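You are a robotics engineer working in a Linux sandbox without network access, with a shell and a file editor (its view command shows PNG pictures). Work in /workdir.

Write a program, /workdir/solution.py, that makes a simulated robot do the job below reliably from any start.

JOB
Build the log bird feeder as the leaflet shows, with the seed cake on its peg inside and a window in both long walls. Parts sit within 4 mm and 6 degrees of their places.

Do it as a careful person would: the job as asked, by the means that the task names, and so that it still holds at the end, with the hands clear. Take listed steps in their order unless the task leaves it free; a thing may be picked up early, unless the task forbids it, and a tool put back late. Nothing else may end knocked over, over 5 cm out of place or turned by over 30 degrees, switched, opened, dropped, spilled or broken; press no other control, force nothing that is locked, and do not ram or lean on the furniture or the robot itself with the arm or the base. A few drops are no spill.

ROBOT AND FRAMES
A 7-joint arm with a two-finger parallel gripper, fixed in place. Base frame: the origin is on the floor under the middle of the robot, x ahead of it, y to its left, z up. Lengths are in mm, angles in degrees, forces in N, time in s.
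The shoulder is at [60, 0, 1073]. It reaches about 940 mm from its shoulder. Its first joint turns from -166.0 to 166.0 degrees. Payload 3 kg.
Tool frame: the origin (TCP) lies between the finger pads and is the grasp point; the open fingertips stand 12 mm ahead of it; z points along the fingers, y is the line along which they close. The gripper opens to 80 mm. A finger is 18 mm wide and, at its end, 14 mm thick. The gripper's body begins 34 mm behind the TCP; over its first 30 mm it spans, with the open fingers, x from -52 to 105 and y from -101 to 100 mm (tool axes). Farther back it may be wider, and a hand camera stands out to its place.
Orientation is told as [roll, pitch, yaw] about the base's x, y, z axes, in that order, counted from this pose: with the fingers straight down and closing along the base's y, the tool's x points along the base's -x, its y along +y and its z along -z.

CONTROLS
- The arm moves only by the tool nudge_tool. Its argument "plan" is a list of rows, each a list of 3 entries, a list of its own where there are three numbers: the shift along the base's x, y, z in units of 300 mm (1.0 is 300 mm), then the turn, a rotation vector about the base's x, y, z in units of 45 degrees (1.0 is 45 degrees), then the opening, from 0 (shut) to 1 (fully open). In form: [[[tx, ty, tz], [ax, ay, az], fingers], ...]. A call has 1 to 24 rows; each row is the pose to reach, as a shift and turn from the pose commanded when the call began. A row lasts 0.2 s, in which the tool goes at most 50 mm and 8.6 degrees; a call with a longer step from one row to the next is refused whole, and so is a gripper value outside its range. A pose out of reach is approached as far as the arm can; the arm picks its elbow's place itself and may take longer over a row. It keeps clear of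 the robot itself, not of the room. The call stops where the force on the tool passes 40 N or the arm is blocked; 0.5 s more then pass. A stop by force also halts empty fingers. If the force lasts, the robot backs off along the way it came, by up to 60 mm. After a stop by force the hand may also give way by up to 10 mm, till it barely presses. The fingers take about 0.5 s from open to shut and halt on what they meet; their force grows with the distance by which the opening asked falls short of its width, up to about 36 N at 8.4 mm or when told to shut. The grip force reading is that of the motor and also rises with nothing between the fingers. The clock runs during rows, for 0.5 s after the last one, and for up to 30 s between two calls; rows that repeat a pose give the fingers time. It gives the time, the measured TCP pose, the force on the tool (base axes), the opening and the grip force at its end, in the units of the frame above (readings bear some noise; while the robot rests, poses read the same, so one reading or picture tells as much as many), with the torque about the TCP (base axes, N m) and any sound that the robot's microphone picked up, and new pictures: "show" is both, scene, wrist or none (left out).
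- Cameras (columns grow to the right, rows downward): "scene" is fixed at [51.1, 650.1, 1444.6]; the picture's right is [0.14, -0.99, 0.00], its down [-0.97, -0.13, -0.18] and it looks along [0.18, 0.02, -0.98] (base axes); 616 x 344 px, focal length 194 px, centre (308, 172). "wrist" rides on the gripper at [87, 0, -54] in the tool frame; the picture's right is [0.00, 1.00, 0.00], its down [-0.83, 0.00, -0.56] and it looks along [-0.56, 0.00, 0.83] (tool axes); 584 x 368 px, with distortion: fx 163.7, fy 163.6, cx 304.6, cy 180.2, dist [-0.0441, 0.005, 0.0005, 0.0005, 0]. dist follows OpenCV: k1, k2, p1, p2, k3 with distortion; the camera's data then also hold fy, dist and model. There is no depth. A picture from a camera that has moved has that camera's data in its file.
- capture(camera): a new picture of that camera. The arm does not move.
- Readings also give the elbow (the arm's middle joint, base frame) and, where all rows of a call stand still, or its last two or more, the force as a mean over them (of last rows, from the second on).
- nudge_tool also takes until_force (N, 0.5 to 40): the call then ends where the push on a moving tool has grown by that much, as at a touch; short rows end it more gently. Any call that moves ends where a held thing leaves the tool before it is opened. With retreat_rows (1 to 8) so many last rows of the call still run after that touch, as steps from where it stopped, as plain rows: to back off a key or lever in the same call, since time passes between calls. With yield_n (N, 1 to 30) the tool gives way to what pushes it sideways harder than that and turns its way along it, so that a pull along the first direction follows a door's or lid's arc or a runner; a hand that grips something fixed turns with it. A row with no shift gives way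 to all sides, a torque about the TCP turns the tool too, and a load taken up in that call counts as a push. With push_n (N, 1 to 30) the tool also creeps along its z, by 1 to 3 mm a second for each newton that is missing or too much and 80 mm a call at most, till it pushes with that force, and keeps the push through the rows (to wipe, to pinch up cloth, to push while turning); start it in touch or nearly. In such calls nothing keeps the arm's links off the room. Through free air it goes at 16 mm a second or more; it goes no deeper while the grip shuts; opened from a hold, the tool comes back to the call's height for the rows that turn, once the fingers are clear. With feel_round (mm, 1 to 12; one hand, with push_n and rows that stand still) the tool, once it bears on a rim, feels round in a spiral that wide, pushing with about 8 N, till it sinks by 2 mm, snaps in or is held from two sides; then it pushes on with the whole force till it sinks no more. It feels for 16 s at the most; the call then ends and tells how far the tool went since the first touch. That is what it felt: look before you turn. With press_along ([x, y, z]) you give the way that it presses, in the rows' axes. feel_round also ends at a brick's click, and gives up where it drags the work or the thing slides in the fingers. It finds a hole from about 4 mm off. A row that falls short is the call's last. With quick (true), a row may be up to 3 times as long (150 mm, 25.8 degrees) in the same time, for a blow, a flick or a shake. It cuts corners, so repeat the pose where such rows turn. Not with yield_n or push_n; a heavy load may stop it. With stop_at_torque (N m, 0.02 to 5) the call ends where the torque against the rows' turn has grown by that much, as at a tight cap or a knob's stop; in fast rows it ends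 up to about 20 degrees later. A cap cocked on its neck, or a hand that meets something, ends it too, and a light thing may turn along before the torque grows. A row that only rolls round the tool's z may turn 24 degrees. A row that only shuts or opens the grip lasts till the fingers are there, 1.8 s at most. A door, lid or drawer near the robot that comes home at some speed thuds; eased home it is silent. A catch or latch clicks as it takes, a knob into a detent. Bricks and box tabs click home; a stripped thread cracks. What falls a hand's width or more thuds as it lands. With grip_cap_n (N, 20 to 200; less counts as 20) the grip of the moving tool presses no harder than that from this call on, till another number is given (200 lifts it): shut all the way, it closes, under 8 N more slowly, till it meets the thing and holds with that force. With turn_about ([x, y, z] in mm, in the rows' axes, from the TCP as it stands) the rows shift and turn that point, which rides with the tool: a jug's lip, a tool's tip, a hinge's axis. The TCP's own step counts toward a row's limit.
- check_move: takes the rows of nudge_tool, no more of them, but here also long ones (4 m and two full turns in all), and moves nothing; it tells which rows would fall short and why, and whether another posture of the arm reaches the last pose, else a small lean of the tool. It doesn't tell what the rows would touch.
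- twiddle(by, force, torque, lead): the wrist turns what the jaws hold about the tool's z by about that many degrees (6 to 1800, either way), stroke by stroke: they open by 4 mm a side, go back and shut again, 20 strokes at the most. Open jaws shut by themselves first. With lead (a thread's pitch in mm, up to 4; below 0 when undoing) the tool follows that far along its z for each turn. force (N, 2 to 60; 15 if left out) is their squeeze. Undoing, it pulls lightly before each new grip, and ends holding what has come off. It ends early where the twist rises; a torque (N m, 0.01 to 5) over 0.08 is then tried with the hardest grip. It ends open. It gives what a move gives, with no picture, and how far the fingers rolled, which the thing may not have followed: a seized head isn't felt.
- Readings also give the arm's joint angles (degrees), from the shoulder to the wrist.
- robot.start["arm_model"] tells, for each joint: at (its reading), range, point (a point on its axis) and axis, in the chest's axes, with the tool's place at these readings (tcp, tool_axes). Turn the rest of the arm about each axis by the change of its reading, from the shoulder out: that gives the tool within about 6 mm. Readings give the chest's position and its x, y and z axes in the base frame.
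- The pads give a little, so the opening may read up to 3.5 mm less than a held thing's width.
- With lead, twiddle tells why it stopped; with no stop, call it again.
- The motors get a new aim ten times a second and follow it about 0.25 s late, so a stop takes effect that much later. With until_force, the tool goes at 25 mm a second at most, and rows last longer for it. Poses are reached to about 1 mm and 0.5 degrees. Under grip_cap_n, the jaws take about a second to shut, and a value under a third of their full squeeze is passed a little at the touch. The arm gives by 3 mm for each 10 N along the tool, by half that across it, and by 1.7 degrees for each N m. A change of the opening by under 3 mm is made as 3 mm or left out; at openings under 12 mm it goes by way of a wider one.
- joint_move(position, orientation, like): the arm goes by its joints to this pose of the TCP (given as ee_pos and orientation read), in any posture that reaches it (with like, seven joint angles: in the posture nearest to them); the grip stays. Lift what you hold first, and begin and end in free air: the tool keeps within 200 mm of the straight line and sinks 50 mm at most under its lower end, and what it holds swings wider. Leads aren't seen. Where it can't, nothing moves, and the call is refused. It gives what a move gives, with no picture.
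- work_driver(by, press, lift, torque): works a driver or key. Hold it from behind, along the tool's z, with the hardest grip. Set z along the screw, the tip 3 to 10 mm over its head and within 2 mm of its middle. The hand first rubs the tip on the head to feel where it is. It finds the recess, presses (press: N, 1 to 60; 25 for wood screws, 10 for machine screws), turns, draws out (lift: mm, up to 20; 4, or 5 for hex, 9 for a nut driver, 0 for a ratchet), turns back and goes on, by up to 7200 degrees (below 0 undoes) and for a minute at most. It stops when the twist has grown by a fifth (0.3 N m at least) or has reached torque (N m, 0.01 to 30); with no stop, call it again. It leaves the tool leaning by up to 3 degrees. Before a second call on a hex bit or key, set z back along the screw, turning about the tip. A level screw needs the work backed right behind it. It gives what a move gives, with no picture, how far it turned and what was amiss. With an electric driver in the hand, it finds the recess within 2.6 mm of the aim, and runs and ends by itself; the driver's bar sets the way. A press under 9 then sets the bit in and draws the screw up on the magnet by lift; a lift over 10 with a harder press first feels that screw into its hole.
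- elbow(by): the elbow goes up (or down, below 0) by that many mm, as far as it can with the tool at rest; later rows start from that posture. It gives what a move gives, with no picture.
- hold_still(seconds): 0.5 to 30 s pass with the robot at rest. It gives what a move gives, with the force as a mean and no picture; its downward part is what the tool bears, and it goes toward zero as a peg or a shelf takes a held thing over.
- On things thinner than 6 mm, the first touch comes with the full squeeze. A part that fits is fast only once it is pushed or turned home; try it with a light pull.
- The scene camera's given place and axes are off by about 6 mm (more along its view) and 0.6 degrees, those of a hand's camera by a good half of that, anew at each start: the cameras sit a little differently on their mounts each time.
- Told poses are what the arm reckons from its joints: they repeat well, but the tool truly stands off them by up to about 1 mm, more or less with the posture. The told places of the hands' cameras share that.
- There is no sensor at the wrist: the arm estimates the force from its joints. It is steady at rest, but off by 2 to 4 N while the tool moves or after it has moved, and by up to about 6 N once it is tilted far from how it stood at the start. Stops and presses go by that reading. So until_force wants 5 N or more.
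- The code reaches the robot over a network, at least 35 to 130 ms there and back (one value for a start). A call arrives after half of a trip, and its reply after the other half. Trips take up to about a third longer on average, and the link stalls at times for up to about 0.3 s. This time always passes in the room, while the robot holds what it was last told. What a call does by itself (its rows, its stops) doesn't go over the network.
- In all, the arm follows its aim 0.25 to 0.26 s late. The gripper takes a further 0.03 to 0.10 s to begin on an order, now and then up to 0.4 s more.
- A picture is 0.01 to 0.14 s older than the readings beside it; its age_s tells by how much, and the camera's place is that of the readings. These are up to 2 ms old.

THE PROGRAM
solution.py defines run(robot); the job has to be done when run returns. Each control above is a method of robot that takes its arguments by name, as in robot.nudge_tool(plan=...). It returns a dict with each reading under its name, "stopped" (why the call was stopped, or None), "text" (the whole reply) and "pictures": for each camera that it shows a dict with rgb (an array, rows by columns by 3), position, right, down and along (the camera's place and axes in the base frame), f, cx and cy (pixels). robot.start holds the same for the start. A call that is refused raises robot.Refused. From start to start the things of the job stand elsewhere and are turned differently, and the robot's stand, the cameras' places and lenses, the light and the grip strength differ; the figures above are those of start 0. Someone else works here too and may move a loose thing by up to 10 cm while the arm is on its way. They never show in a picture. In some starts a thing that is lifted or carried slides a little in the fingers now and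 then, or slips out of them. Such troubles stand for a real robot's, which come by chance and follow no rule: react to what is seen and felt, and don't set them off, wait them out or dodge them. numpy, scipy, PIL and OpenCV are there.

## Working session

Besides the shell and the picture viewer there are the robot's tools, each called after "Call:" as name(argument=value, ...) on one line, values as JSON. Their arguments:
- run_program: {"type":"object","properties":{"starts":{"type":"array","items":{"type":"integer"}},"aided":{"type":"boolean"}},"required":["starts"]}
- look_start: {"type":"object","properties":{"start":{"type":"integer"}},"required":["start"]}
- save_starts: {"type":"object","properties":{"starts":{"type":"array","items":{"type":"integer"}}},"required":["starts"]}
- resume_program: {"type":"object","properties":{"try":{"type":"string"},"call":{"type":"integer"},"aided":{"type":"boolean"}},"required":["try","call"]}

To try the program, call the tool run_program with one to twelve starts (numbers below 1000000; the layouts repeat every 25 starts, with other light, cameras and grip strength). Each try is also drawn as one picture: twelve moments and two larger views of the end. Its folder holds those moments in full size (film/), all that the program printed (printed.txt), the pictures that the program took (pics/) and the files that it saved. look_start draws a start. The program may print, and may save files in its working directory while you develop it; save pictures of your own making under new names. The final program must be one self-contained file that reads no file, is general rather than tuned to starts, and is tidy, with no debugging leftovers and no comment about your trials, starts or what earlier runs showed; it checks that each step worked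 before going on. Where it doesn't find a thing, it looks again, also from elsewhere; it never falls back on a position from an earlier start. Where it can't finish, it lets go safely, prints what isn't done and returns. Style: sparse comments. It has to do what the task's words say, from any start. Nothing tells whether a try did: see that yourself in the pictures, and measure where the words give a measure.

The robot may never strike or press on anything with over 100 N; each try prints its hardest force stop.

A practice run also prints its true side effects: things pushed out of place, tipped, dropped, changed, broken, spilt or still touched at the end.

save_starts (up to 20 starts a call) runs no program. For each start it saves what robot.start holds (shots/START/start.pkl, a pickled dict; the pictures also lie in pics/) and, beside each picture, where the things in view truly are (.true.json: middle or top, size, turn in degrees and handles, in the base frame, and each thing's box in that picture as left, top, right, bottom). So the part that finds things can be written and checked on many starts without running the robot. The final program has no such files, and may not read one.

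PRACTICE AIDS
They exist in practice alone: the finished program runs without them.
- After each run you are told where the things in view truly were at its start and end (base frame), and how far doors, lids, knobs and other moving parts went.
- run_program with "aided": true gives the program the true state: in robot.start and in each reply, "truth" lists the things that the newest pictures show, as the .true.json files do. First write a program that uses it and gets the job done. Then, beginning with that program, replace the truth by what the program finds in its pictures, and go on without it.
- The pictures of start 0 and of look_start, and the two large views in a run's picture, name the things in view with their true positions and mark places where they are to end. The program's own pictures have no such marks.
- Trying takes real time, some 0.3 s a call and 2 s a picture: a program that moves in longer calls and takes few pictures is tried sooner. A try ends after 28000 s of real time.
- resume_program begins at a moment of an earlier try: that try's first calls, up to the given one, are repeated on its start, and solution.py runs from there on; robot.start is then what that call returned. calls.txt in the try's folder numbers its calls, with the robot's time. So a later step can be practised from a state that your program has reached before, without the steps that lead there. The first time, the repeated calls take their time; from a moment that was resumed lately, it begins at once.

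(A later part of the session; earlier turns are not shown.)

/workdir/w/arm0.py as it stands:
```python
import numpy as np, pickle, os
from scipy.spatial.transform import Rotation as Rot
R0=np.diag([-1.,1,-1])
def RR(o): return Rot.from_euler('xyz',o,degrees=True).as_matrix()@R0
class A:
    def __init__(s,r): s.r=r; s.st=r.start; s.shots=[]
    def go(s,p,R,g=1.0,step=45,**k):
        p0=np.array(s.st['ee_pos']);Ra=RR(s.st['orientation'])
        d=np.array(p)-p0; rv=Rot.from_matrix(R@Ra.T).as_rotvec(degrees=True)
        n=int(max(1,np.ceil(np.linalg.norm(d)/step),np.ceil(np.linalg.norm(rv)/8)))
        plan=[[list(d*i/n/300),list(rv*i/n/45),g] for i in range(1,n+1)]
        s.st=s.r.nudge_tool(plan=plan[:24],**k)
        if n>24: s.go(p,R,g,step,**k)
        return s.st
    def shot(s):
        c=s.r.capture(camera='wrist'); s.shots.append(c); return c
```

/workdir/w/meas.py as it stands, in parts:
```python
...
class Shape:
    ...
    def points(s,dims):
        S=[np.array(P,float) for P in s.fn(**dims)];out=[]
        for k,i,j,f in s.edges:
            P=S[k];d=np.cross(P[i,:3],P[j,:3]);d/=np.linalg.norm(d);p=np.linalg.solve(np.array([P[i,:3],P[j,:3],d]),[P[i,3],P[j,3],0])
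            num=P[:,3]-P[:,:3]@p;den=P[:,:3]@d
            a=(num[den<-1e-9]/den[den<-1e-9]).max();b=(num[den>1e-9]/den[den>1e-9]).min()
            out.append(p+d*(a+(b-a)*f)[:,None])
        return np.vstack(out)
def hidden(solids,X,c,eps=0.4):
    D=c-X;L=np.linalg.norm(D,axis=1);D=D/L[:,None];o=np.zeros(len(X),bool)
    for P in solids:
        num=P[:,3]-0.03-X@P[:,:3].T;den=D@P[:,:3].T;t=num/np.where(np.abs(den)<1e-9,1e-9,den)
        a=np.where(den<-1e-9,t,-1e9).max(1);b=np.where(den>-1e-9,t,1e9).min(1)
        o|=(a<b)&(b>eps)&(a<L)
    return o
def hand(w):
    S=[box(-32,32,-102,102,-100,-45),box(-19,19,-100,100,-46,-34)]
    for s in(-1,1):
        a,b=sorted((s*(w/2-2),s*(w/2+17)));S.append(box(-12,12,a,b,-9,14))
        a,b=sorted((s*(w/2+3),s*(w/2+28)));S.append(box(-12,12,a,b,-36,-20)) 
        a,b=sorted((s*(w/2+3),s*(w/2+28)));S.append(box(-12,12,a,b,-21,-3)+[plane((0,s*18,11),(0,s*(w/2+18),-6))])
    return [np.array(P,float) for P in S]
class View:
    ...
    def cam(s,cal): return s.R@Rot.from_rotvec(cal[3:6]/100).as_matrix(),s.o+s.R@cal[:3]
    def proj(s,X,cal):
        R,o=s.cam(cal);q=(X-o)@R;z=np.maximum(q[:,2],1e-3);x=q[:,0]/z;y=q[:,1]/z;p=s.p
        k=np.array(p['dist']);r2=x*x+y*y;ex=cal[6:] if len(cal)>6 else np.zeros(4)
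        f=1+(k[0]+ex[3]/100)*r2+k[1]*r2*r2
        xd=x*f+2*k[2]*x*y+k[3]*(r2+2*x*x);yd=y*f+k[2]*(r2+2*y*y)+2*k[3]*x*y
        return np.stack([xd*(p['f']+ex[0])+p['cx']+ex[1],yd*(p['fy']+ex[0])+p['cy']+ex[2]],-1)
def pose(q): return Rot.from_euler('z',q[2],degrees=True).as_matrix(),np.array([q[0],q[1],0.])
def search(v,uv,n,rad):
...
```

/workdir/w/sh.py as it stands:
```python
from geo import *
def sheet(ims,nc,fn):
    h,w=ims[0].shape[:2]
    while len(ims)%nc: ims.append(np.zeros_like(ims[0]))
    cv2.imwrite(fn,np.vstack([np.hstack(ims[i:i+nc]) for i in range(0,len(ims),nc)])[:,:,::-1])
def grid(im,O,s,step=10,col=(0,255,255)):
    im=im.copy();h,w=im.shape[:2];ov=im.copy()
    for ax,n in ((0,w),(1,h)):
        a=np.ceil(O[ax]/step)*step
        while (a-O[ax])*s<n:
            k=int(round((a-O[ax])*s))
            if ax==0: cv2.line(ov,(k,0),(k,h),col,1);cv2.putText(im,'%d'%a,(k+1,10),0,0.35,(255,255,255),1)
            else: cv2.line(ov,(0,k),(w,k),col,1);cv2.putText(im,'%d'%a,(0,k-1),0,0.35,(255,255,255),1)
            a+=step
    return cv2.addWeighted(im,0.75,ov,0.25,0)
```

View /workdir/w/a.png

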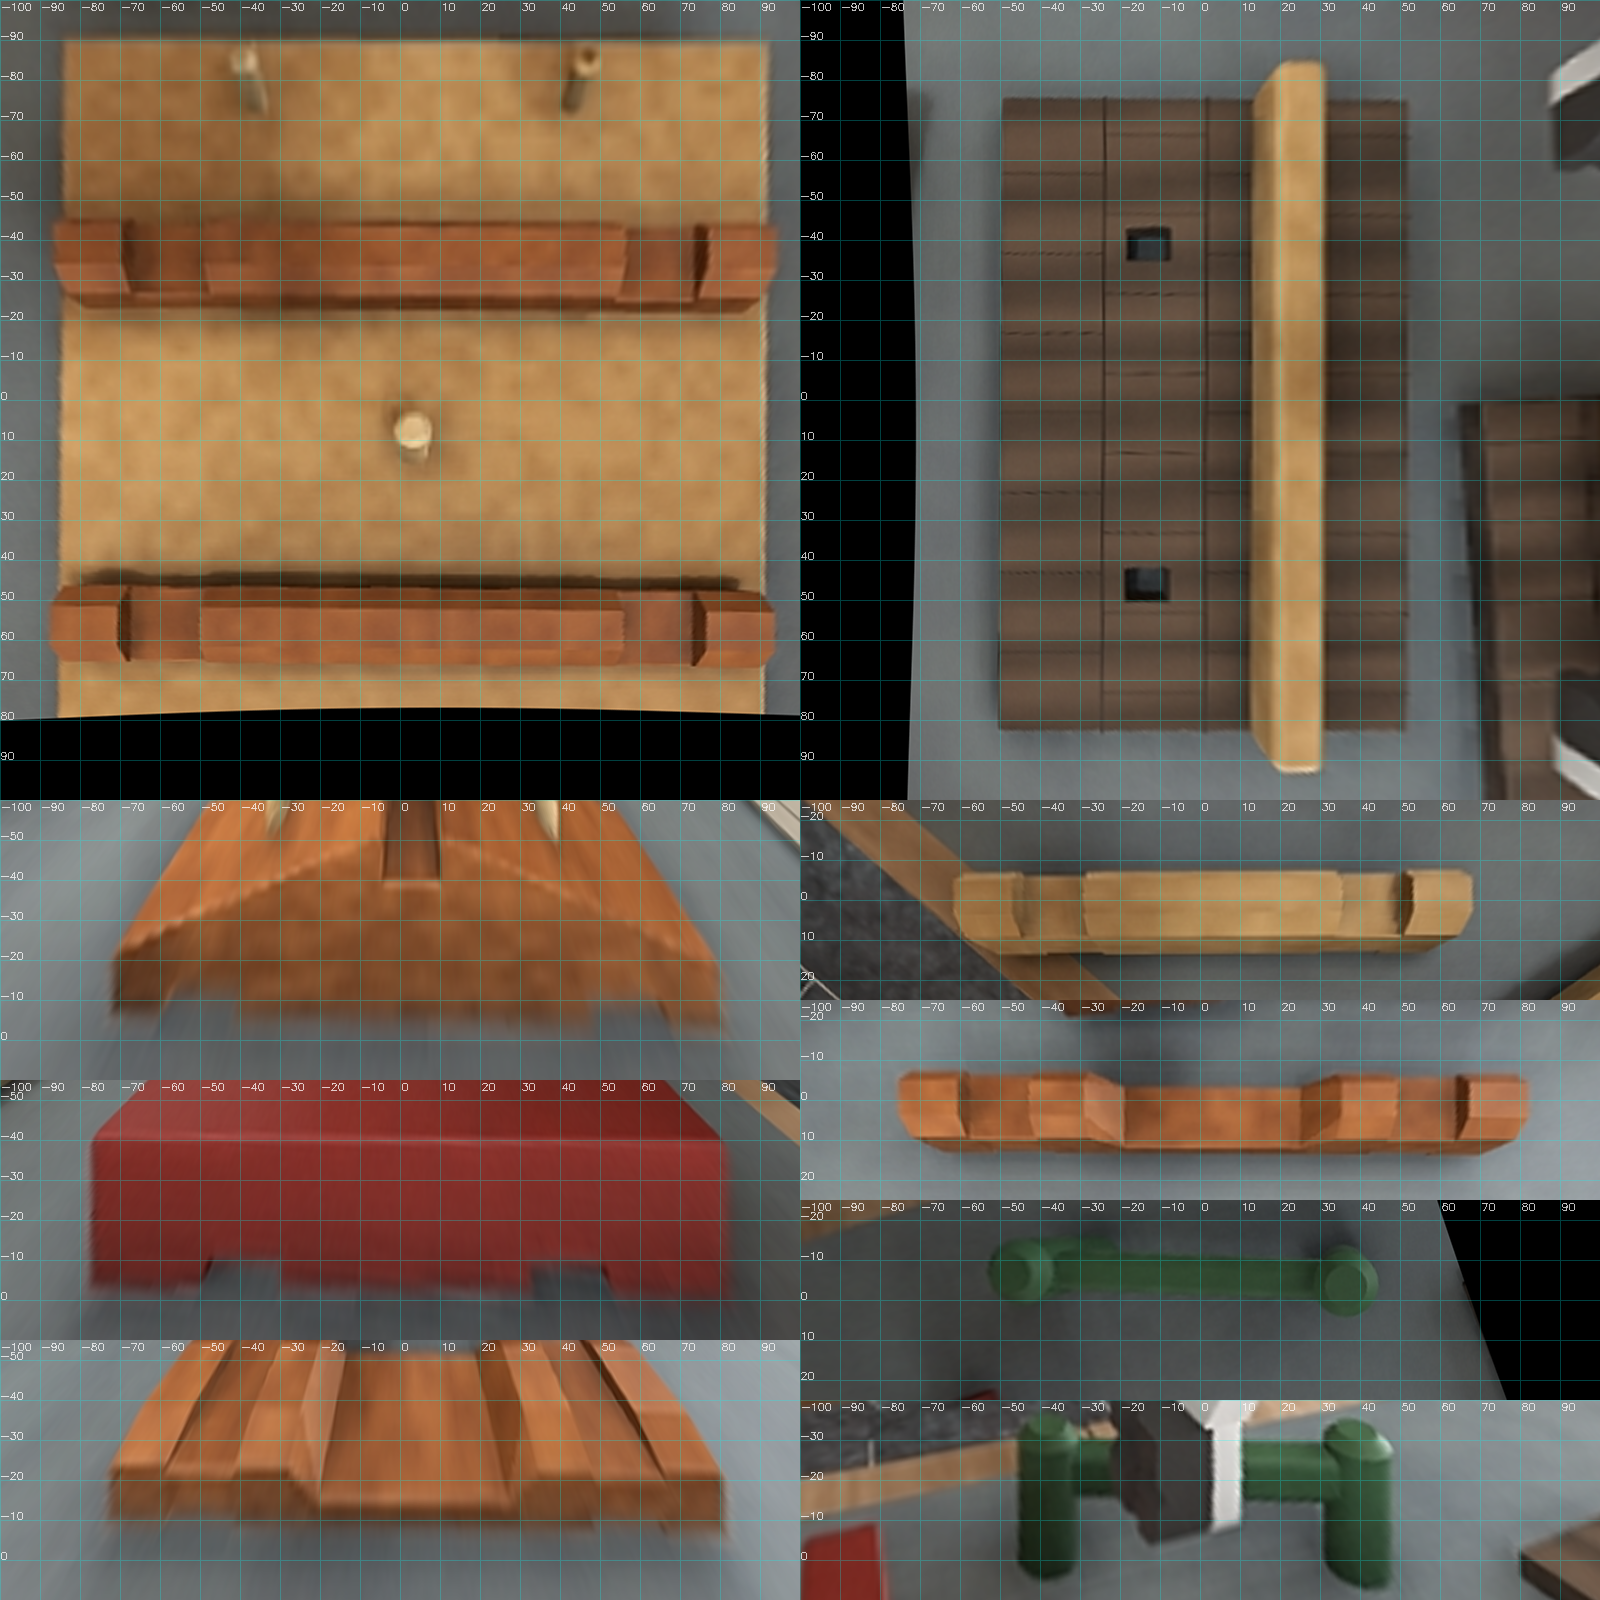

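```bash
cd /workdir/w; cat > bund.py <<'E'
from meas import *
from sh import sheet
import sys,os
D=dict(
 short=dict(L=138,c=43,nb=9.3,nt=9.8,ty=5,cz=6),
 winup=dict(L=166,c=57,nb=9.3,nt=9.8,ty=5,cz=6,w0=23,w1=33,wz=0.01),
 windn=dict(L=166,c=57,nb=9.3,nt=9.8,ty=5,cz=6,w0=23,w1=33,wz=0.01),
 floor=dict(W=180,T=12,L=166,c=57,nb=9.3,nt=9.8,ty=5,cz=6,y0=14,sp=43,sz=0,pr=4,ph=36,qx=40,qy=-73,qr=2.5,qh=26),
 gable=dict(L=166,c=57,nb=9.3,nt=9.8,nh=6,he=19,sl=22,sb=7.3,st=7.6,sz=37,px=42,pr=2.5,pl=14,pa=0),
 ridge=dict(L=168,W=14,H=38,c=43,nb=9.5,nt=10,nh=6),
 roof=dict(W=106,L=164,T=5,hx=-13,hy=43,ha=5.5,hb=4.2,bx=18,bw=10,bh=21,bl=163.9),
 cake=dict(r=25,h=24,hr=5),
 perch=dict(c=40,r=7.5,h=29,r1=5,h1=32,bw=10,b0=16,b1=28,bc=2.5))
O=[('floor',359,496,100),('cake',436,322,0),('short',-99,311,-34),('short',-145,571,47),('winup',-2,735,-82),('winup',-23,501,97),('short',52,351,83),('short',197,337,104),('windn',24,543,90),('windn',70,549,96),('short',118,339,101),('short',301,297,139),('gable',120,526,-85),('roof',545,508,0),('gable',202,584,76),('roof',675,584,176),('ridge',652,340,-2),('perch',755.5,423,109.5)]
V=[View(s['pictures']['wrist']) for s in pickle.load(open('../runs/006_start4/shots.pkl','rb'))]
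Q=np.array([o[1:] for o in O],float);kind=[o[0] for o in O];cal=np.zeros(10);cal[:3]=[-2.5,-2,-3.5];Z=740.
dv=np.zeros((len(V),3))
if os.path.exists('b.pkl'): D0,Q,cal,Z,dv=pickle.load(open('b.pkl','rb'));[D[k].update(D0[k]) for k in D0]
H=hand(80)
def build(): return {k:Shape(globals()[k],D[k]) for k in D}
def visible(SH,v,i,d):
    sh=SH[kind[i]];R,t=pose(Q[i]);t=t+[0,0,Z]+d;X=sh.pts@R.T+t;Rc,o=v.cam(cal);c=R.T@(o-t)
    uv=v.proj(X,cal);q=(X-o)@Rc;e=c-sh.pts;a=(sh.n1*e).sum(1)>0;b=(sh.n2*e).sum(1)>0
    ok=(q[:,2]>20)&(np.abs(q[:,0]/q[:,2])<1.5)&(uv[:,0]>6)&(uv[:,0]<577)&(uv[:,1]>6)&(uv[:,1]<300)&(np.linalg.norm(q,axis=1)<260)&np.where(sh.smooth,a!=b,True)
    k=np.nonzero(ok)[0]
    if len(k)==0: return k
    k=k[~hidden(sh.solids,sh.pts[k],c)]
    k=k[~hidden(H,(X[k]-v.ot)@v.Rt,(o-v.ot)@v.Rt)]
    for j in range(len(Q)):
        if j!=i and np.linalg.norm(Q[j,:2]-Q[i,:2])<220 and len(k):
            R2,t2=pose(Q[j]);t2=t2+[0,0,Z]+d;k=k[~hidden(SH[kind[j]].solids,(X[k]-t2)@R2,R2.T@(o-t2))]
    return k
def step(SH,rad,free,intr=False,vis={},perview=True):
    global cal,Q,Z,dv
    names=[(k,d) for k in D for d in D[k] if free and (k,d) not in FIX];nQ=Q.size;n=11+nQ+len(names)+dv.size
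    dP={(k,d):(SH[k].points({**D[k],d:D[k][d]+.01})-SH[k].pts)/.01 for k,d in names}
    A=np.zeros((n,n));B=np.zeros(n);res=[]
    for iv,v in enumerate(V):
        for i in range(len(Q)):
            if (iv,i) not in vis: vis[iv,i]=visible(SH,v,i,dv[iv])
            k=vis[iv,i]
            if len(k)<8: continue
            sh=SH[kind[i]];R,t=pose(Q[i]);t=t+[0,0,Z]+dv[iv];X=sh.pts[k]@R.T+t;uv=v.proj(X,cal);tn=v.proj(X+.1*sh.tan[k]@R.T,cal)-uv
            tn/=np.linalg.norm(tn,axis=1,keepdims=True);nn=np.stack([-tn[:,1],tn[:,0]],1)
            d,g=search(v,uv,nn,rad)
            G=np.stack([((v.proj(X+.01*e,cal)-uv)*nn).sum(1)/.01 for e in np.eye(3)],1)
            J=np.zeros((len(k),n))
            for c in range(10 if intr else 6): J[:,c]=((v.proj(X,cal+.01*np.eye(10)[c])-uv)*nn).sum(1)/.01
            J[:,10]=G[:,2]
            J[:,11+3*i:13+3*i]=G[:,:2];J[:,13+3*i]=(G*np.cross([0,0,1],X-t)).sum(1)*np.pi/180
            for m,(kk,dd) in enumerate(names):
                if kk==kind[i]: J[:,11+nQ+m]=(G*(dP[kk,dd][k]@R.T)).sum(1)
            if perview: J[:,n-dv.size+3*iv:n-dv.size+3*iv+3]=G
            w=np.clip(g/15,0,1)**2*np.clip(1-(d/rad)**2,0,1)**2/(1+(d/(rad*.3))**2)
            A+=J.T@(J*w[:,None]);B+=J.T@(w*d);res.append(d[g>10])
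    A+=np.eye(n)*.5
    ii=np.arange(n-dv.size,n);A[ii,ii]+=300;B[ii]-=300*dv.ravel()
    A[10,10]+=1e4;B[10]+=1e4*(740-Z)
    x=np.linalg.solve(A,B);cal+=x[:10];Z+=x[10];Q+=x[11:11+nQ].reshape(-1,3);dv+=x[n-dv.size:].reshape(-1,3)
    for m,(k,d) in enumerate(names): D[k][d]+=x[11+nQ+m]
    r=np.concatenate(res);print(rad,len(r),'med',np.median(np.abs(r)).round(2),cal.round(2),round(Z,2),flush=True)
FIX={('floor','W'),('floor','sz'),('roof','bl'),('gable','pa')}
def draw(SH,iv,k=3):
    v=V[iv];im=cv2.resize(v.p['rgb'][:230,130:480],None,fx=k,fy=k,interpolation=cv2.INTER_CUBIC)
    for i in range(len(Q)):
        kk=visible(SH,v,i,dv[iv]);R,t=pose(Q[i])
        for u in v.proj(SH[kind[i]].pts[kk]@R.T+t+[0,0,Z]+dv[iv],cal): cv2.circle(im,(int(round((u[0]-130+.5)*k-.5)),int(round((u[1]+.5)*k-.5))),1,(0,255,255),-1)
    return im
def save(): pickle.dump((D,Q,cal,Z,dv),open('b.pkl','wb'))
if __name__=='__main__':
    SH=build()
    for rad in(10,10,8,6,5,4,4): step(SH,rad,False,vis={} if rad in(10,5) else vis0,perview=False) if False else step(SH,rad,False,perview=False)
    for rad in(4,4,3,3,2,2): step(SH,rad,True,vis={});SH=build()
    save()
    for k in D: print(k,{a:round(float(b),2) for a,b in D[k].items()})
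    print(np.round(Q-[o[1:] for o in O],1),dv.round(1))
E
rm -f b.pkl; time python3 bund.py
```

```text
10 66526 med 2.58 [-2.61 -0.38 -3.83  0.26 -0.06  0.06  0.    0.    0.    0.  ] 740.0
10 67229 med 1.65 [-2.67  0.05 -4.33 -0.03 -0.12  0.1   0.    0.    0.    0.  ] 740.0
8 66556 med 1.06 [-2.6  -0.01 -4.8  -0.36 -0.2   0.15  0.    0.    0.    0.  ] 740.0
6 65101 med 0.81 [-2.48 -0.13 -5.1  -0.57 -0.29  0.18  0.    0.    0.    0.  ] 740.0
5 64032 med 0.69 [-2.41 -0.22 -5.26 -0.69 -0.34  0.19  0.    0.    0.    0.  ] 740.0
4 62652 med 0.65 [-2.38 -0.3  -5.34 -0.76 -0.37  0.2   0.    0.    0.    0.  ] 740.0
4 62643 med 0.65 [-2.36 -0.35 -5.39 -0.82 -0.39  0.21  0.    0.    0.    0.  ] 740.0
4 62965 med 0.66 [-2.3  -0.28 -5.46 -0.77 -0.42  0.17  0.    0.    0.    0.  ] 740.0
4 33986 med 0.5 [-2.23  0.13 -5.74 -0.59 -0.45  0.13  0.    0.    0.    0.  ] 740.0
3 32852 med 0.32 [-2.22  0.39 -5.93 -0.47 -0.46  0.1   0.    0.    0.    0.  ] 740.0
3 33137 med 0.25 [-2.2   0.53 -6.03 -0.41 -0.47  0.08  0.    0.    0.    0.  ] 740.0
2 30990 med 0.22 [-2.2   0.58 -6.08 -0.39 -0.48  0.07  0.    0.    0.    0.  ] 740.0
2 30994 med 0.21 [-2.19  0.61 -6.09 -0.38 -0.48  0.07  0.    0.    0.    0.  ] 740.0
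short {'L': 137.9, 'c': 43.92, 'nb': 9.7, 'nt': 9.42, 'ty': 4.51, 'cz': 4.48}
winup {'L': 165.99, 'c': 58.02, 'nb': 9.53, 'nt': 9.42, 'ty': 4.51, 'cz': 4.61, 'w0': 27.09, 'w1': 34.17, 'wz': -1.4}
windn {'L': 165.86, 'c': 57.9, 'nb': 9.61, 'nt': 9.42, 'ty': 4.6, 'cz': 4.67, 'w0': 26.81, 'w1': 38.27, 'wz': -1.41}
floor {'W': 180.0, 'T': 14.89, 'L': 167.3, 'c': 57.76, 'nb': 9.94, 'nt': 9.28, 'ty': 6.71, 'cz': 6.0, 'y0': 14.96, 'sp': 43.58, 'sz': 0.0, 'pr': 3.85, 'ph': 34.61, 'qx': 39.97, 'qy': -72.99, 'qr': 2.77, 'qh': 26.7}
gable {'L': 165.06, 'c': 57.75, 'nb': 8.89, 'nt': 10.84, 'nh': 6.26, 'he': 15.72, 'sl': 23.88, 'sb': 7.62, 'st': 7.69, 'sz': 35.63, 'px': 42.71, 'pr': 1.94, 'pl': 16.6, 'pa': 0.0}
ridge {'L': 170.66, 'W': 13.48, 'H': 39.49, 'c': 43.79, 'nb': 9.31, 'nt': 11.35, 'nh': 7.51}
roof {'W': 105.65, 'L': 163.54, 'T': 6.55, 'hx': -14.62, 'hy': 43.97, 'ha': 5.79, 'hb': 4.35, 'bx': 16.95, 'bw': 11.2, 'bh': 19.32, 'bl': 163.9}
cake {'r': 24.71, 'h': 23.15, 'hr': 5.43}
perch {'c': 40.02, 'r': 7.9, 'h': 31.72, 'r1': 4.92, 'h1': 34.88, 'bw': 9.64, 'b0': 19.24, 'b1': 28.07, 'bc': 0.0}
[[ 0.4  0.4  0.2]
 [ 0.3  0.2 -1.4]
 [ 0.3 -0.3 -0.3]
 [ 0.8  0.2 -0.1]
 [ 0.5  0.7 -0.4]
 [ 0.2  0.8  0.1]
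 [ 0.3  0.8 -0.5]
 [ 1.   0.4  0. ]
 [ 0.9  1.  -0. ]
 [-0.   0.4 -0. ]
 [ 0.7  1.  -0. ]
 [ 0.4  1.  -0.5]
 [ 0.5  0.4 -0.3]
 [-0.   0.9  0.1]
 [ 0.1  0.2  0.1]
 [ 0.1  0.3  0.2]
 [-1.6  0.   0.2]
 [-3.6  2.8  0.5]] [[-0.  -0.   0.1]
 [ 0.  -0.   0. ]
 [ 0.   0.  -0.1]
 [-0.  -0.  -0. ]
 [ 0.   0.1 -0.1]
 [-0.  -0.   0.1]
 [ 0.1 -0.  -0.1]
 [ 0.  -0.  -0. ]
 [-0.1 -0.1 -0. ]
 [-0.1  0.   0.1]
 [-0.1 -0.   0. ]
 [-0.  -0.1  0.1]
 [ 0.1  0.   0.1]
 [-0.1  0.   0. ]
 [ 0.   0.  -0. ]
 [ 0.   0.   0. ]
 [-0.1 -0.  -0.1]
 [-0.   0.1  0.1]
 [ 0.  -0.1  0.1]
 [-0.   0.  -0. ]
 [ 0.  -0.  -0. ]
 [-0.1 -0.1 -0.1]
 [-0.  -0.1  0.1]
 [ 0.   0.1  0.1]
 [ 0.1  0.1  0. ]
 [ 0.1  0.1 -0.1]
 [-0.   0.  -0. ]
 [-0.  -0.  -0. ]
 [-0.  -0.1 -0. ]
 [-0.2 -0.1 -0.1]
 [-0.   0.  -0. ]
 [-0.   0.1  0. ]
 [ 0.1  0.1 -0. ]
 [ 0.2 -0.1 -0. ]]
real	0m23.108s
user	0m35.666s
sys	0m0.302s
```

```bash
cd /workdir/w; cat > b2.py <<'E'
import bund
from bund import *
D['perch']['bc']=2.;D['floor'].update(T=12,ty=4.5,cz=4.5,c=58,sp=44,L=166,ph=36);D['windn']['w1']=34
SH=build()
for rad in(3,3,2,2,1.5,1.5): step(SH,rad,True,vis={},intr=rad<2);SH=build()
save()
for k in D: print(k,{a:round(float(b),2) for a,b in D[k].items()})
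sheet([draw(SH,i,2) for i in(1,3,4,9,11,18)],2,'a.png')
E
python3 b2.py
```

```text
3 33313 med 0.25 [-2.19  0.59 -6.09 -0.38 -0.47  0.07  0.    0.    0.    0.  ] 740.0
3 32955 med 0.24 [-2.18  0.61 -6.1  -0.37 -0.48  0.06  0.    0.    0.    0.  ] 740.0
2 31580 med 0.21 [-2.17  0.62 -6.11 -0.37 -0.48  0.06  0.    0.    0.    0.  ] 740.0
2 31795 med 0.21 [-2.17  0.62 -6.11 -0.37 -0.48  0.06  0.    0.    0.    0.  ] 740.0
1.5 30745 med 0.19 [-2.3   0.59 -6.15 -0.32 -0.53  0.07  0.03 -0.25 -0.14  0.02] 740.0
1.5 30830 med 0.18 [-2.35  0.57 -6.19 -0.32 -0.55  0.08  0.07 -0.36 -0.17  0.03] 740.0
short {'L': 137.95, 'c': 43.96, 'nb': 9.66, 'nt': 9.43, 'ty': 4.52, 'cz': 4.49}
winup {'L': 165.98, 'c': 58.05, 'nb': 9.52, 'nt': 9.43, 'ty': 4.51, 'cz': 4.6, 'w0': 27.09, 'w1': 34.18, 'wz': -1.4}
windn {'L': 165.9, 'c': 57.93, 'nb': 9.58, 'nt': 9.43, 'ty': 4.59, 'cz': 4.66, 'w0': 26.96, 'w1': 37.98, 'wz': -1.41}
floor {'W': 180.0, 'T': 14.83, 'L': 166.2, 'c': 57.59, 'nb': 11.81, 'nt': 8.91, 'ty': 3.83, 'cz': 0.77, 'y0': 14.96, 'sp': 43.97, 'sz': 0.0, 'pr': 3.89, 'ph': 34.53, 'qx': 39.97, 'qy': -73.02, 'qr': 2.87, 'qh': 26.7}
gable {'L': 165.12, 'c': 57.71, 'nb': 8.72, 'nt': 10.99, 'nh': 6.32, 'he': 15.72, 'sl': 23.86, 'sb': 7.56, 'st': 7.76, 'sz': 35.6, 'px': 43.53, 'pr': 1.8, 'pl': 16.67, 'pa': 0.0}
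ridge {'L': 170.72, 'W': 13.47, 'H': 39.5, 'c': 43.82, 'nb': 9.28, 'nt': 11.35, 'nh': 7.5}
roof {'W': 105.66, 'L': 163.53, 'T': 6.57, 'hx': -14.62, 'hy': 44.0, 'ha': 5.78, 'hb': 4.34, 'bx': 16.93, 'bw': 11.39, 'bh': 19.27, 'bl': 163.9}
cake {'r': 24.73, 'h': 23.19, 'hr': 5.37}
perch {'c': 40.03, 'r': 7.91, 'h': 31.75, 'r1': 4.9, 'h1': 34.84, 'bw': 9.53, 'b0': 19.15, 'b1': 28.11, 'bc': 0.01}
```

View /workdir/w/a.png

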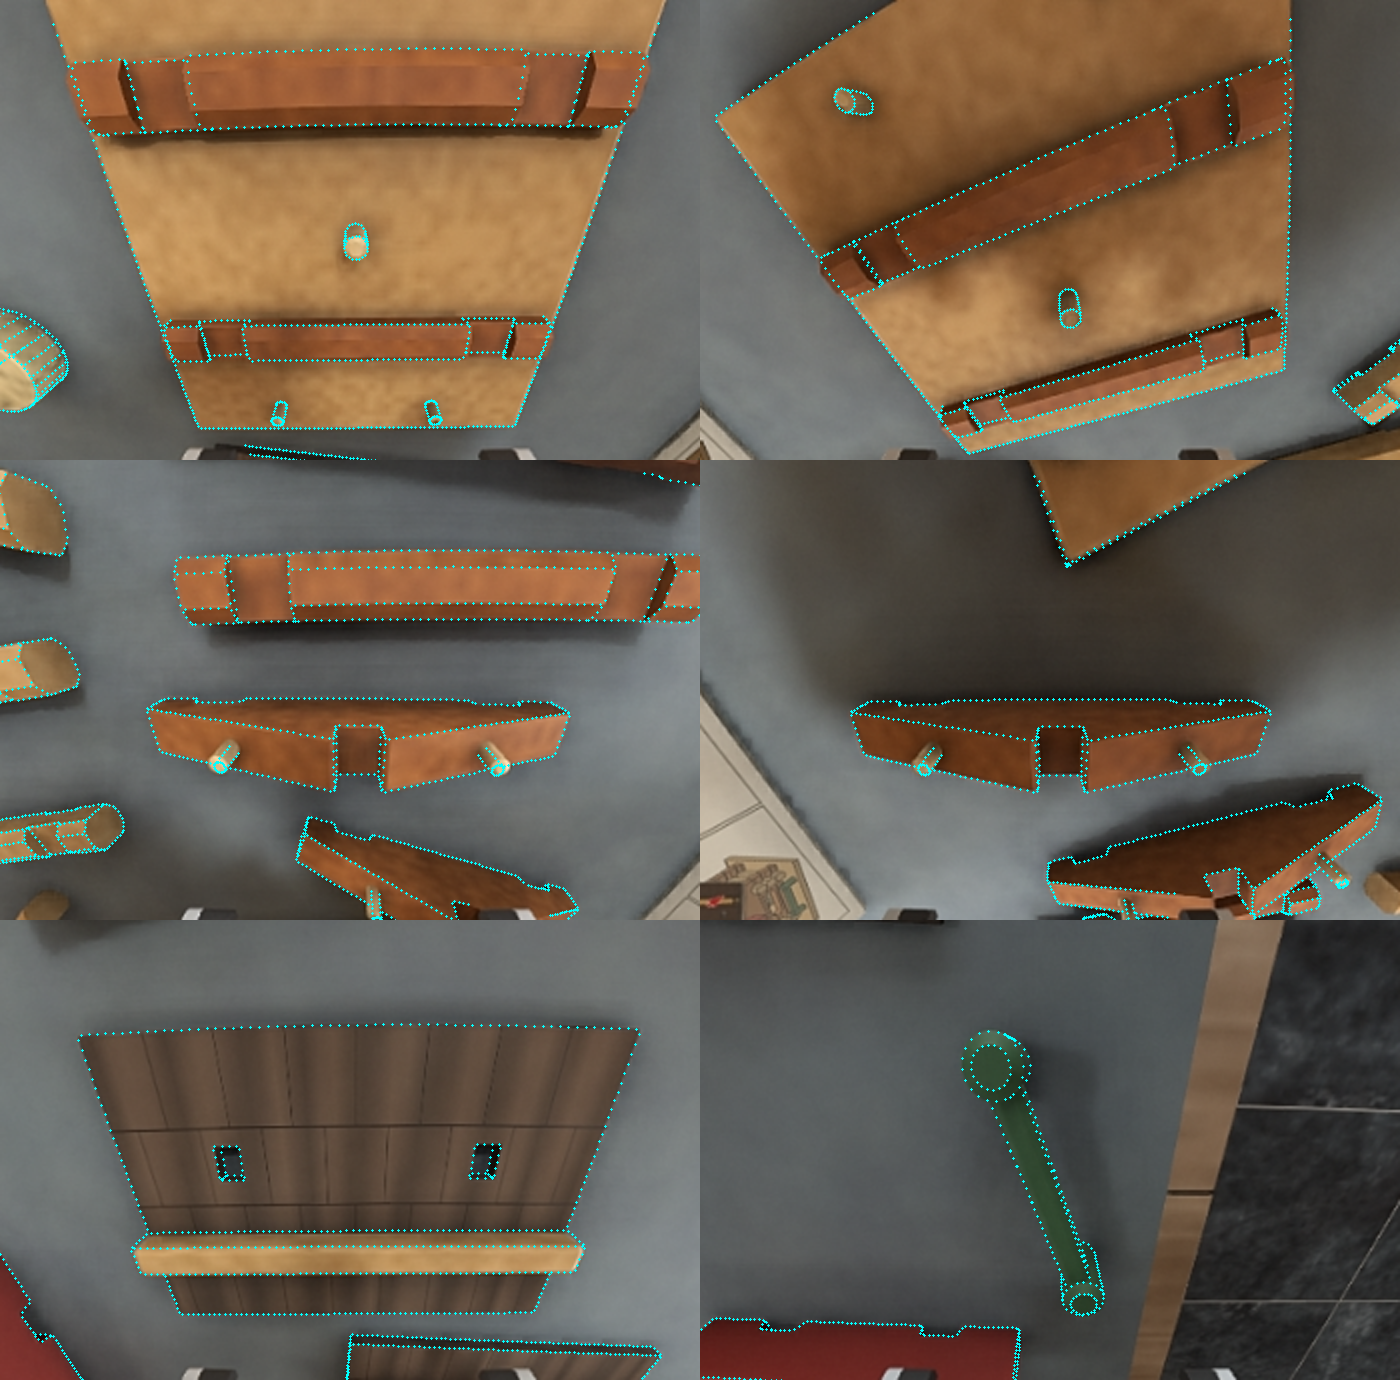

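```bash
cd /workdir/w; cat > b2.py <<'E'
import bund
from bund import *
bund.cal[6:]=0
D['perch'].update(bc=2.5,bw=10,b0=18,b1=30);D['floor'].update(T=14.8,sz=3,ty=4.5,cz=4.5,c=58,sp=44,L=166,ph=35,nb=9.5,nt=9.5);D['windn']['w1']=34
D['gable'].update(pr=3,px=42,pl=15,nb=9.5,nt=9.6,L=165.6);FIX.remove(('floor','sz'));FIX.remove(('roof','bl'));D['roof']['bl']=162
SH=build()
for rad in(2,2,2,1.5,1.5,1.5): step(SH,rad,True,vis={});SH=build()
save()
for k in D: print(k,{a:round(float(b),2) for a,b in D[k].items()})
S=[v.p for v in V]
def zoom(iv,x,y,k=8):
    im=draw(SH,iv,k);x=(x-130)*k;y=y*k;return im[max(0,y-230):max(0,y-230)+460,max(0,x-300):max(0,x-300)+600]
def raw(iv,x,y,k=8):
    return cv2.resize(V[iv].p['rgb'][max(0,y-29):max(0,y-29)+58,x-38:x+37],(600,460),interpolation=cv2.INTER_CUBIC)
Z_=[(4,240,148),(9,385,200),(15,420,228),(16,185,200),(1,200,50),(3,205,50)]
sheet([raw(*z) for z in Z_[:3]]+[zoom(*z) for z in Z_[:3]]+[raw(*z) for z in Z_[3:]]+[zoom(*z) for z in Z_[3:]],3,'a.png')
E
sed -i 's/\[:230,130:480\]/[:270,130:480]/' bund.py; python3 b2.py
```

```text
2 33000 med 0.33 [-2.23  0.61 -6.15 -0.35 -0.51  0.07  0.    0.    0.    0.  ] 740.0
2 33021 med 0.21 [-2.18  0.6  -6.13 -0.37 -0.5   0.06  0.    0.    0.    0.  ] 740.0
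2 33050 med 0.19 [-2.16  0.6  -6.12 -0.38 -0.5   0.06  0.    0.    0.    0.  ] 740.0
1.5 32218 med 0.18 [-2.15  0.6  -6.12 -0.38 -0.5   0.06  0.    0.    0.    0.  ] 740.0
1.5 32208 med 0.18 [-2.14  0.6  -6.11 -0.39 -0.5   0.05  0.    0.    0.    0.  ] 740.0
1.5 32190 med 0.17 [-2.14  0.6  -6.11 -0.39 -0.5   0.05  0.    0.    0.    0.  ] 740.0
short {'L': 137.92, 'c': 43.94, 'nb': 9.64, 'nt': 9.43, 'ty': 4.51, 'cz': 4.48}
winup {'L': 166.0, 'c': 58.03, 'nb': 9.53, 'nt': 9.43, 'ty': 4.51, 'cz': 4.6, 'w0': 27.07, 'w1': 34.15, 'wz': -1.4}
windn {'L': 165.87, 'c': 57.92, 'nb': 9.57, 'nt': 9.43, 'ty': 4.59, 'cz': 4.67, 'w0': 27.12, 'w1': 37.37, 'wz': -1.41}
floor {'W': 180.0, 'T': 14.82, 'L': 166.19, 'c': 58.0, 'nb': 9.57, 'nt': 9.46, 'ty': 4.56, 'cz': 4.64, 'y0': 14.89, 'sp': 43.98, 'sz': 3.94, 'pr': 3.91, 'ph': 34.52, 'qx': 39.97, 'qy': -73.05, 'qr': 2.88, 'qh': 26.68}
gable {'L': 165.12, 'c': 57.78, 'nb': 9.06, 'nt': 10.66, 'nh': 6.28, 'he': 15.72, 'sl': 23.89, 'sb': 7.54, 'st': 7.82, 'sz': 35.58, 'px': 42.67, 'pr': 2.97, 'pl': 15.37, 'pa': 0.0}
ridge {'L': 170.71, 'W': 13.41, 'H': 39.54, 'c': 43.83, 'nb': 9.3, 'nt': 11.31, 'nh': 7.48}
roof {'W': 105.63, 'L': 163.53, 'T': 6.56, 'hx': -14.62, 'hy': 43.99, 'ha': 5.78, 'hb': 4.34, 'bx': 16.91, 'bw': 11.39, 'bh': 19.31, 'bl': 162.5}
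cake {'r': 24.74, 'h': 23.25, 'hr': 5.34}
perch {'c': 40.01, 'r': 7.9, 'h': 31.79, 'r1': 4.89, 'h1': 34.87, 'bw': 9.57, 'b0': 18.53, 'b1': 28.67, 'bc': 0.62}
```

View /workdir/w/a.png

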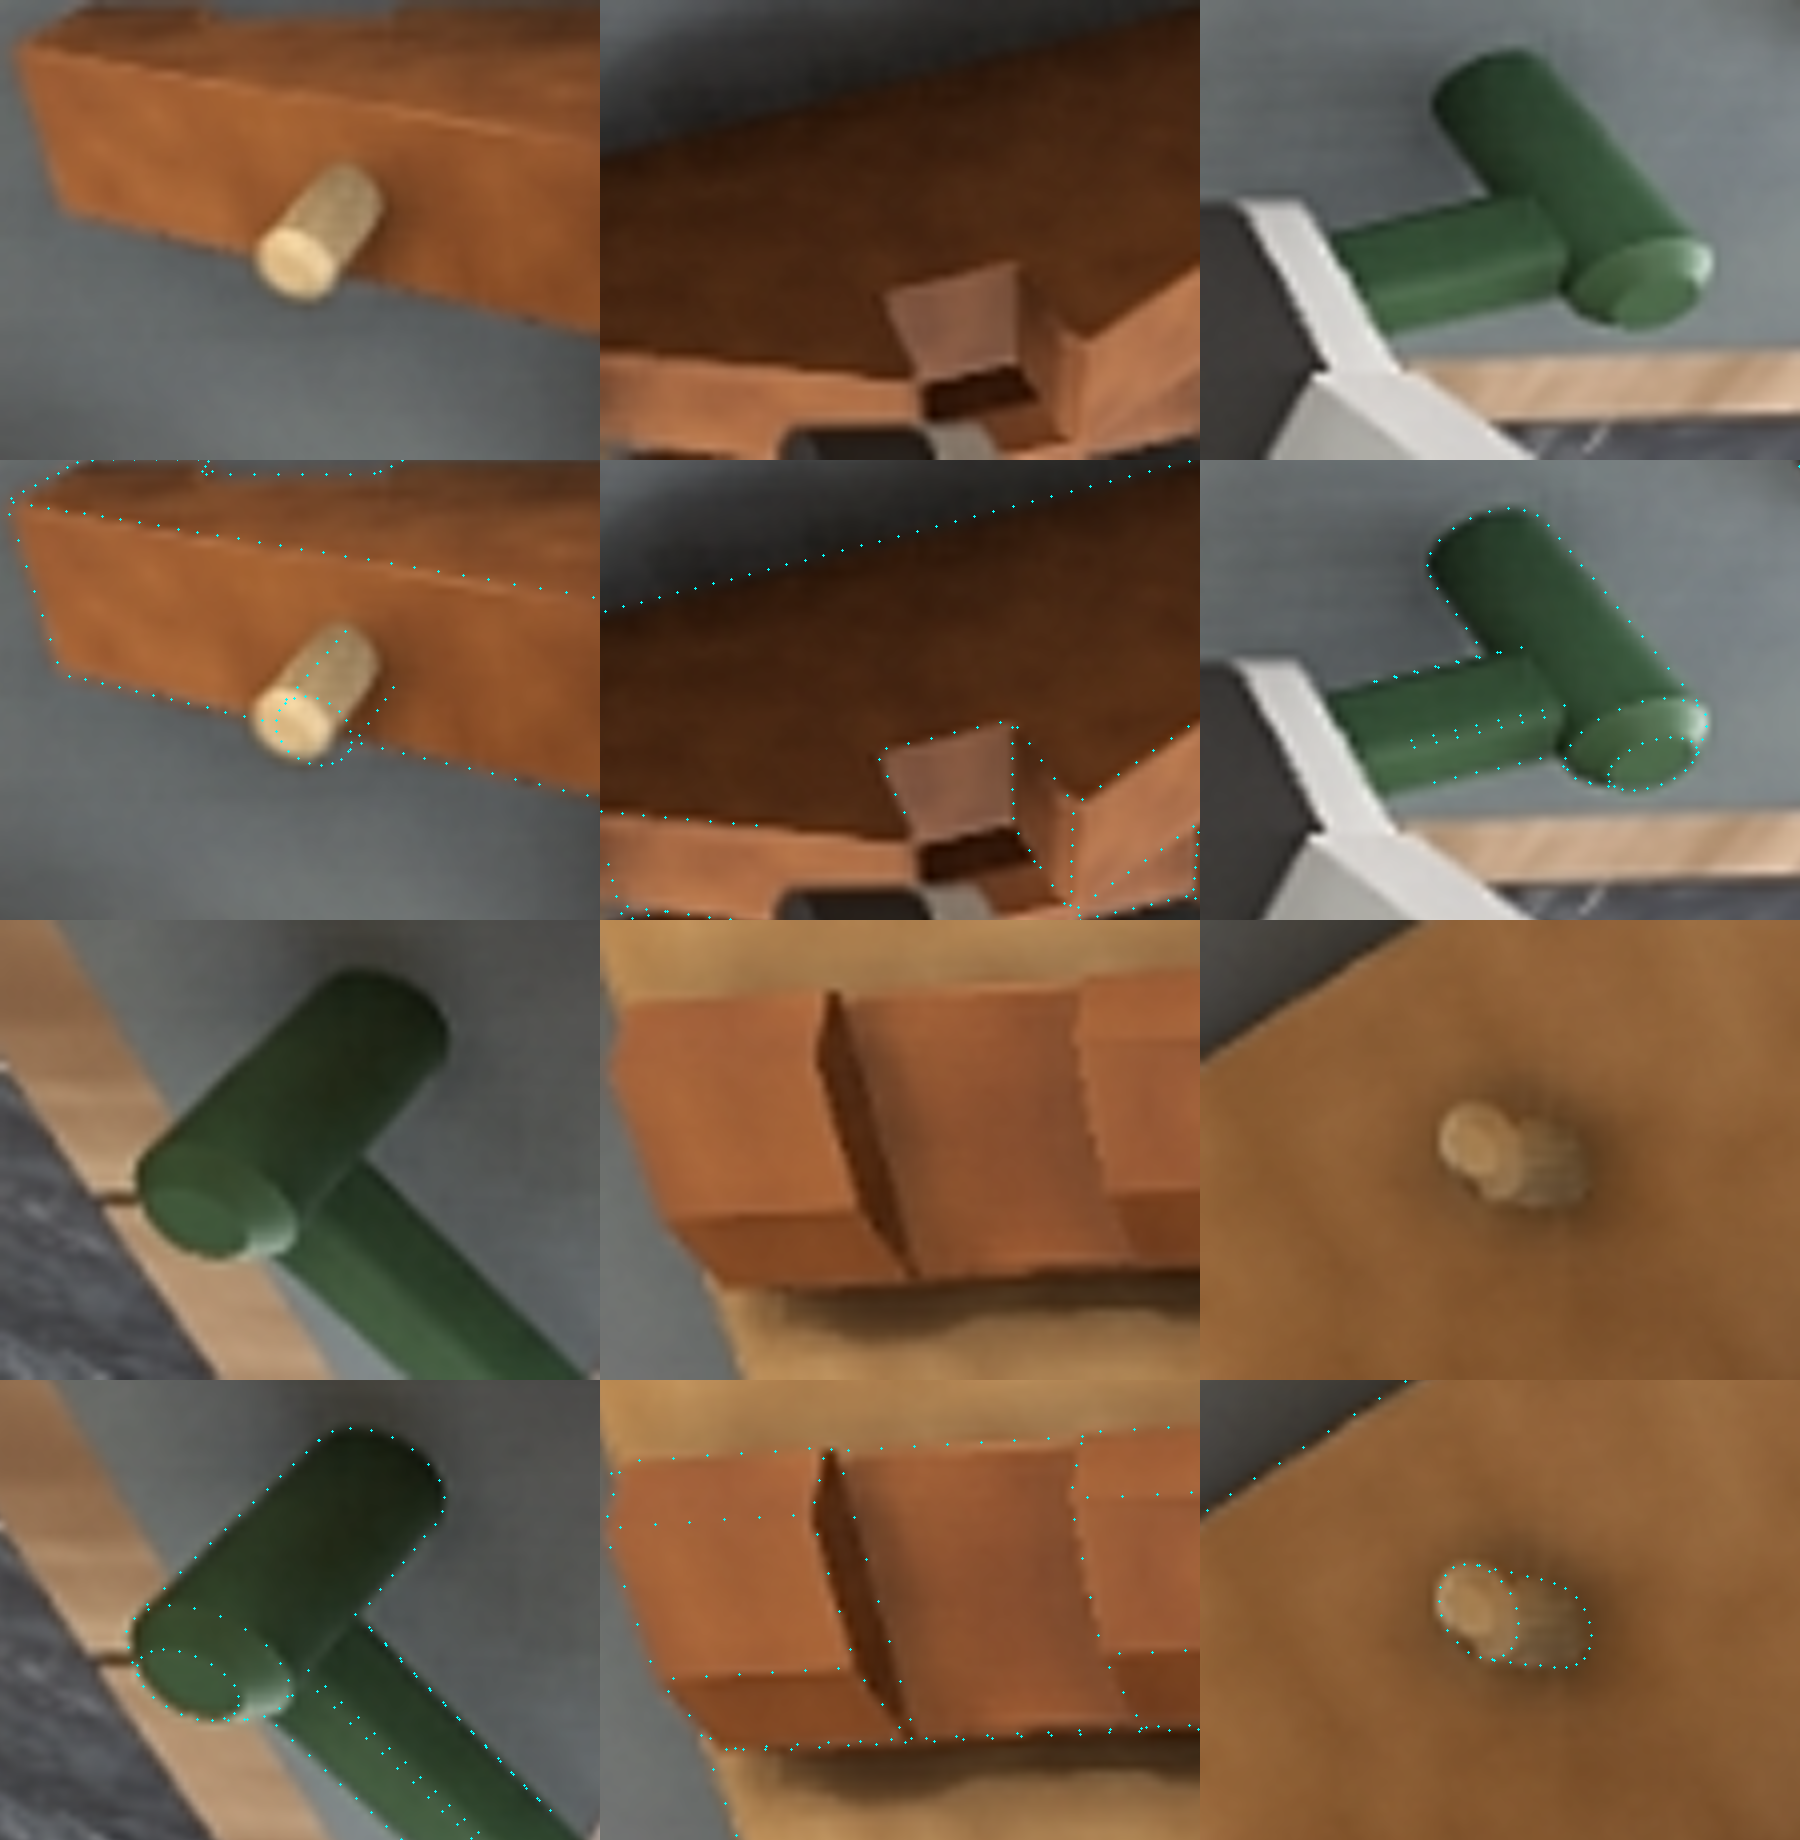

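```bash
cd /workdir/w; cat > b2.py <<'E'
import bund
from bund import *
D['gable'].update(pr=3,px=45,pl=16)
SH=build()
for rad in(2,2,1.5,1.5,1.5): step(SH,rad,True,vis={});SH=build()
save()
print({a:round(float(b),2) for a,b in D['gable'].items()})
E
python3 b2.py | tail -1; cd ..; cat w/arm0.py > solution.py; cat >> solution.py <<'E'
def run(robot):
    a=A(robot)
    p=a.st['ee_pos'];az=np.degrees(np.arctan2(p[1],p[0]))
    a.go([p[0],p[1],1065],RR([0,0,0]))
    def to(r,z):
        t=np.radians(z);a.go([r*np.cos(t),r*np.sin(t),1065],RR([0,0,z]))
    while az>-20: az-=30;to(450,az)
    for z in range(-40,130,20): to(420,z);a.shots.append((a.st,robot.capture(camera='wrist')['pictures']['wrist']))
    for z in range(110,-40,-20): to(660,z);a.shots.append((a.st,robot.capture(camera='wrist')['pictures']['wrist']))
    pickle.dump((robot.start,a.shots),open('shots.pkl','wb'))
E
```

```text
{'L': 165.19, 'c': 57.74, 'nb': 8.92, 'nt': 10.82, 'nh': 6.29, 'he': 15.69, 'sl': 23.89, 'sb': 7.48, 'st': 7.94, 'sz': 35.66, 'px': 44.98, 'pr': 3.0, 'pl': 15.15, 'pa': 0.0}
```

Call:
run_program(starts=[1,2,5,6,7,9,10,11,12,16,17,18])

```text
start 1: the program ran to its end; ended at 40 s after 36 calls; force stops 0; side effects: none; picture: runs/008_start1/film.png
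truly, at the start (base frame, mm): 
truly, at the end (base frame, mm):

start 2: the program ran to its end; ended at 38 s after 37 calls; force stops 0; side effects: none; picture: runs/008_start2/film.png
truly, at the start (base frame, mm): 
truly, at the end (base frame, mm):

start 5: the program ran to its end; ended at 40 s after 38 calls; force stops 0; side effects: none; picture: runs/008_start5/film.png
truly, at the start (base frame, mm): 
truly, at the end (base frame, mm):

start 6: the program ran to its end; ended at 40 s after 39 calls; force stops 0; side effects: none; picture: runs/008_start6/film.png
truly, at the start (base frame, mm): 
truly, at the end (base frame, mm):

start 7: the program ran to its end; ended at 38 s after 37 calls; force stops 0; side effects: none; picture: runs/008_start7/film.png
truly, at the start (base frame, mm): 
truly, at the end (base frame, mm):

start 9: the program ran to its end; ended at 38 s after 38 calls; force stops 0; side effects: none; picture: runs/008_start9/film.png
truly, at the start (base frame, mm): 
truly, at the end (base frame, mm):

start 10: the program ran to its end; ended at 38 s after 38 calls; force stops 0; side effects: none; picture: runs/008_start10/film.png
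truly, at the start (base frame, mm): 
truly, at the end (base frame, mm):

start 11: the program ran to its end; ended at 39 s after 38 calls; force stops 0; side effects: none; picture: runs/008_start11/film.png
truly, at the start (base frame, mm): 
truly, at the end (base frame, mm):

start 12: the program ran to its end; ended at 35 s after 36 calls; force stops 0; side effects: none; picture: runs/008_start12/film.png
truly, at the start (base frame, mm): 
truly, at the end (base frame, mm):

start 16: the program ran to its end; ended at 44 s after 39 calls; force stops 0; side effects: none; picture: runs/008_start16/film.png
truly, at the start (base frame, mm): 
truly, at the end (base frame, mm):

start 17: the program ran to its end; ended at 37 s after 38 calls; force stops 0; side effects: none; picture: runs/008_start17/film.png
truly, at the start (base frame, mm): 
truly, at the end (base frame, mm):

start 18: the program ran to its end; ended at 42 s after 40 calls; force stops 0; side effects: none; picture: runs/008_start18/film.png
truly, at the start (base frame, mm): 
truly, at the end (base frame, mm):
```

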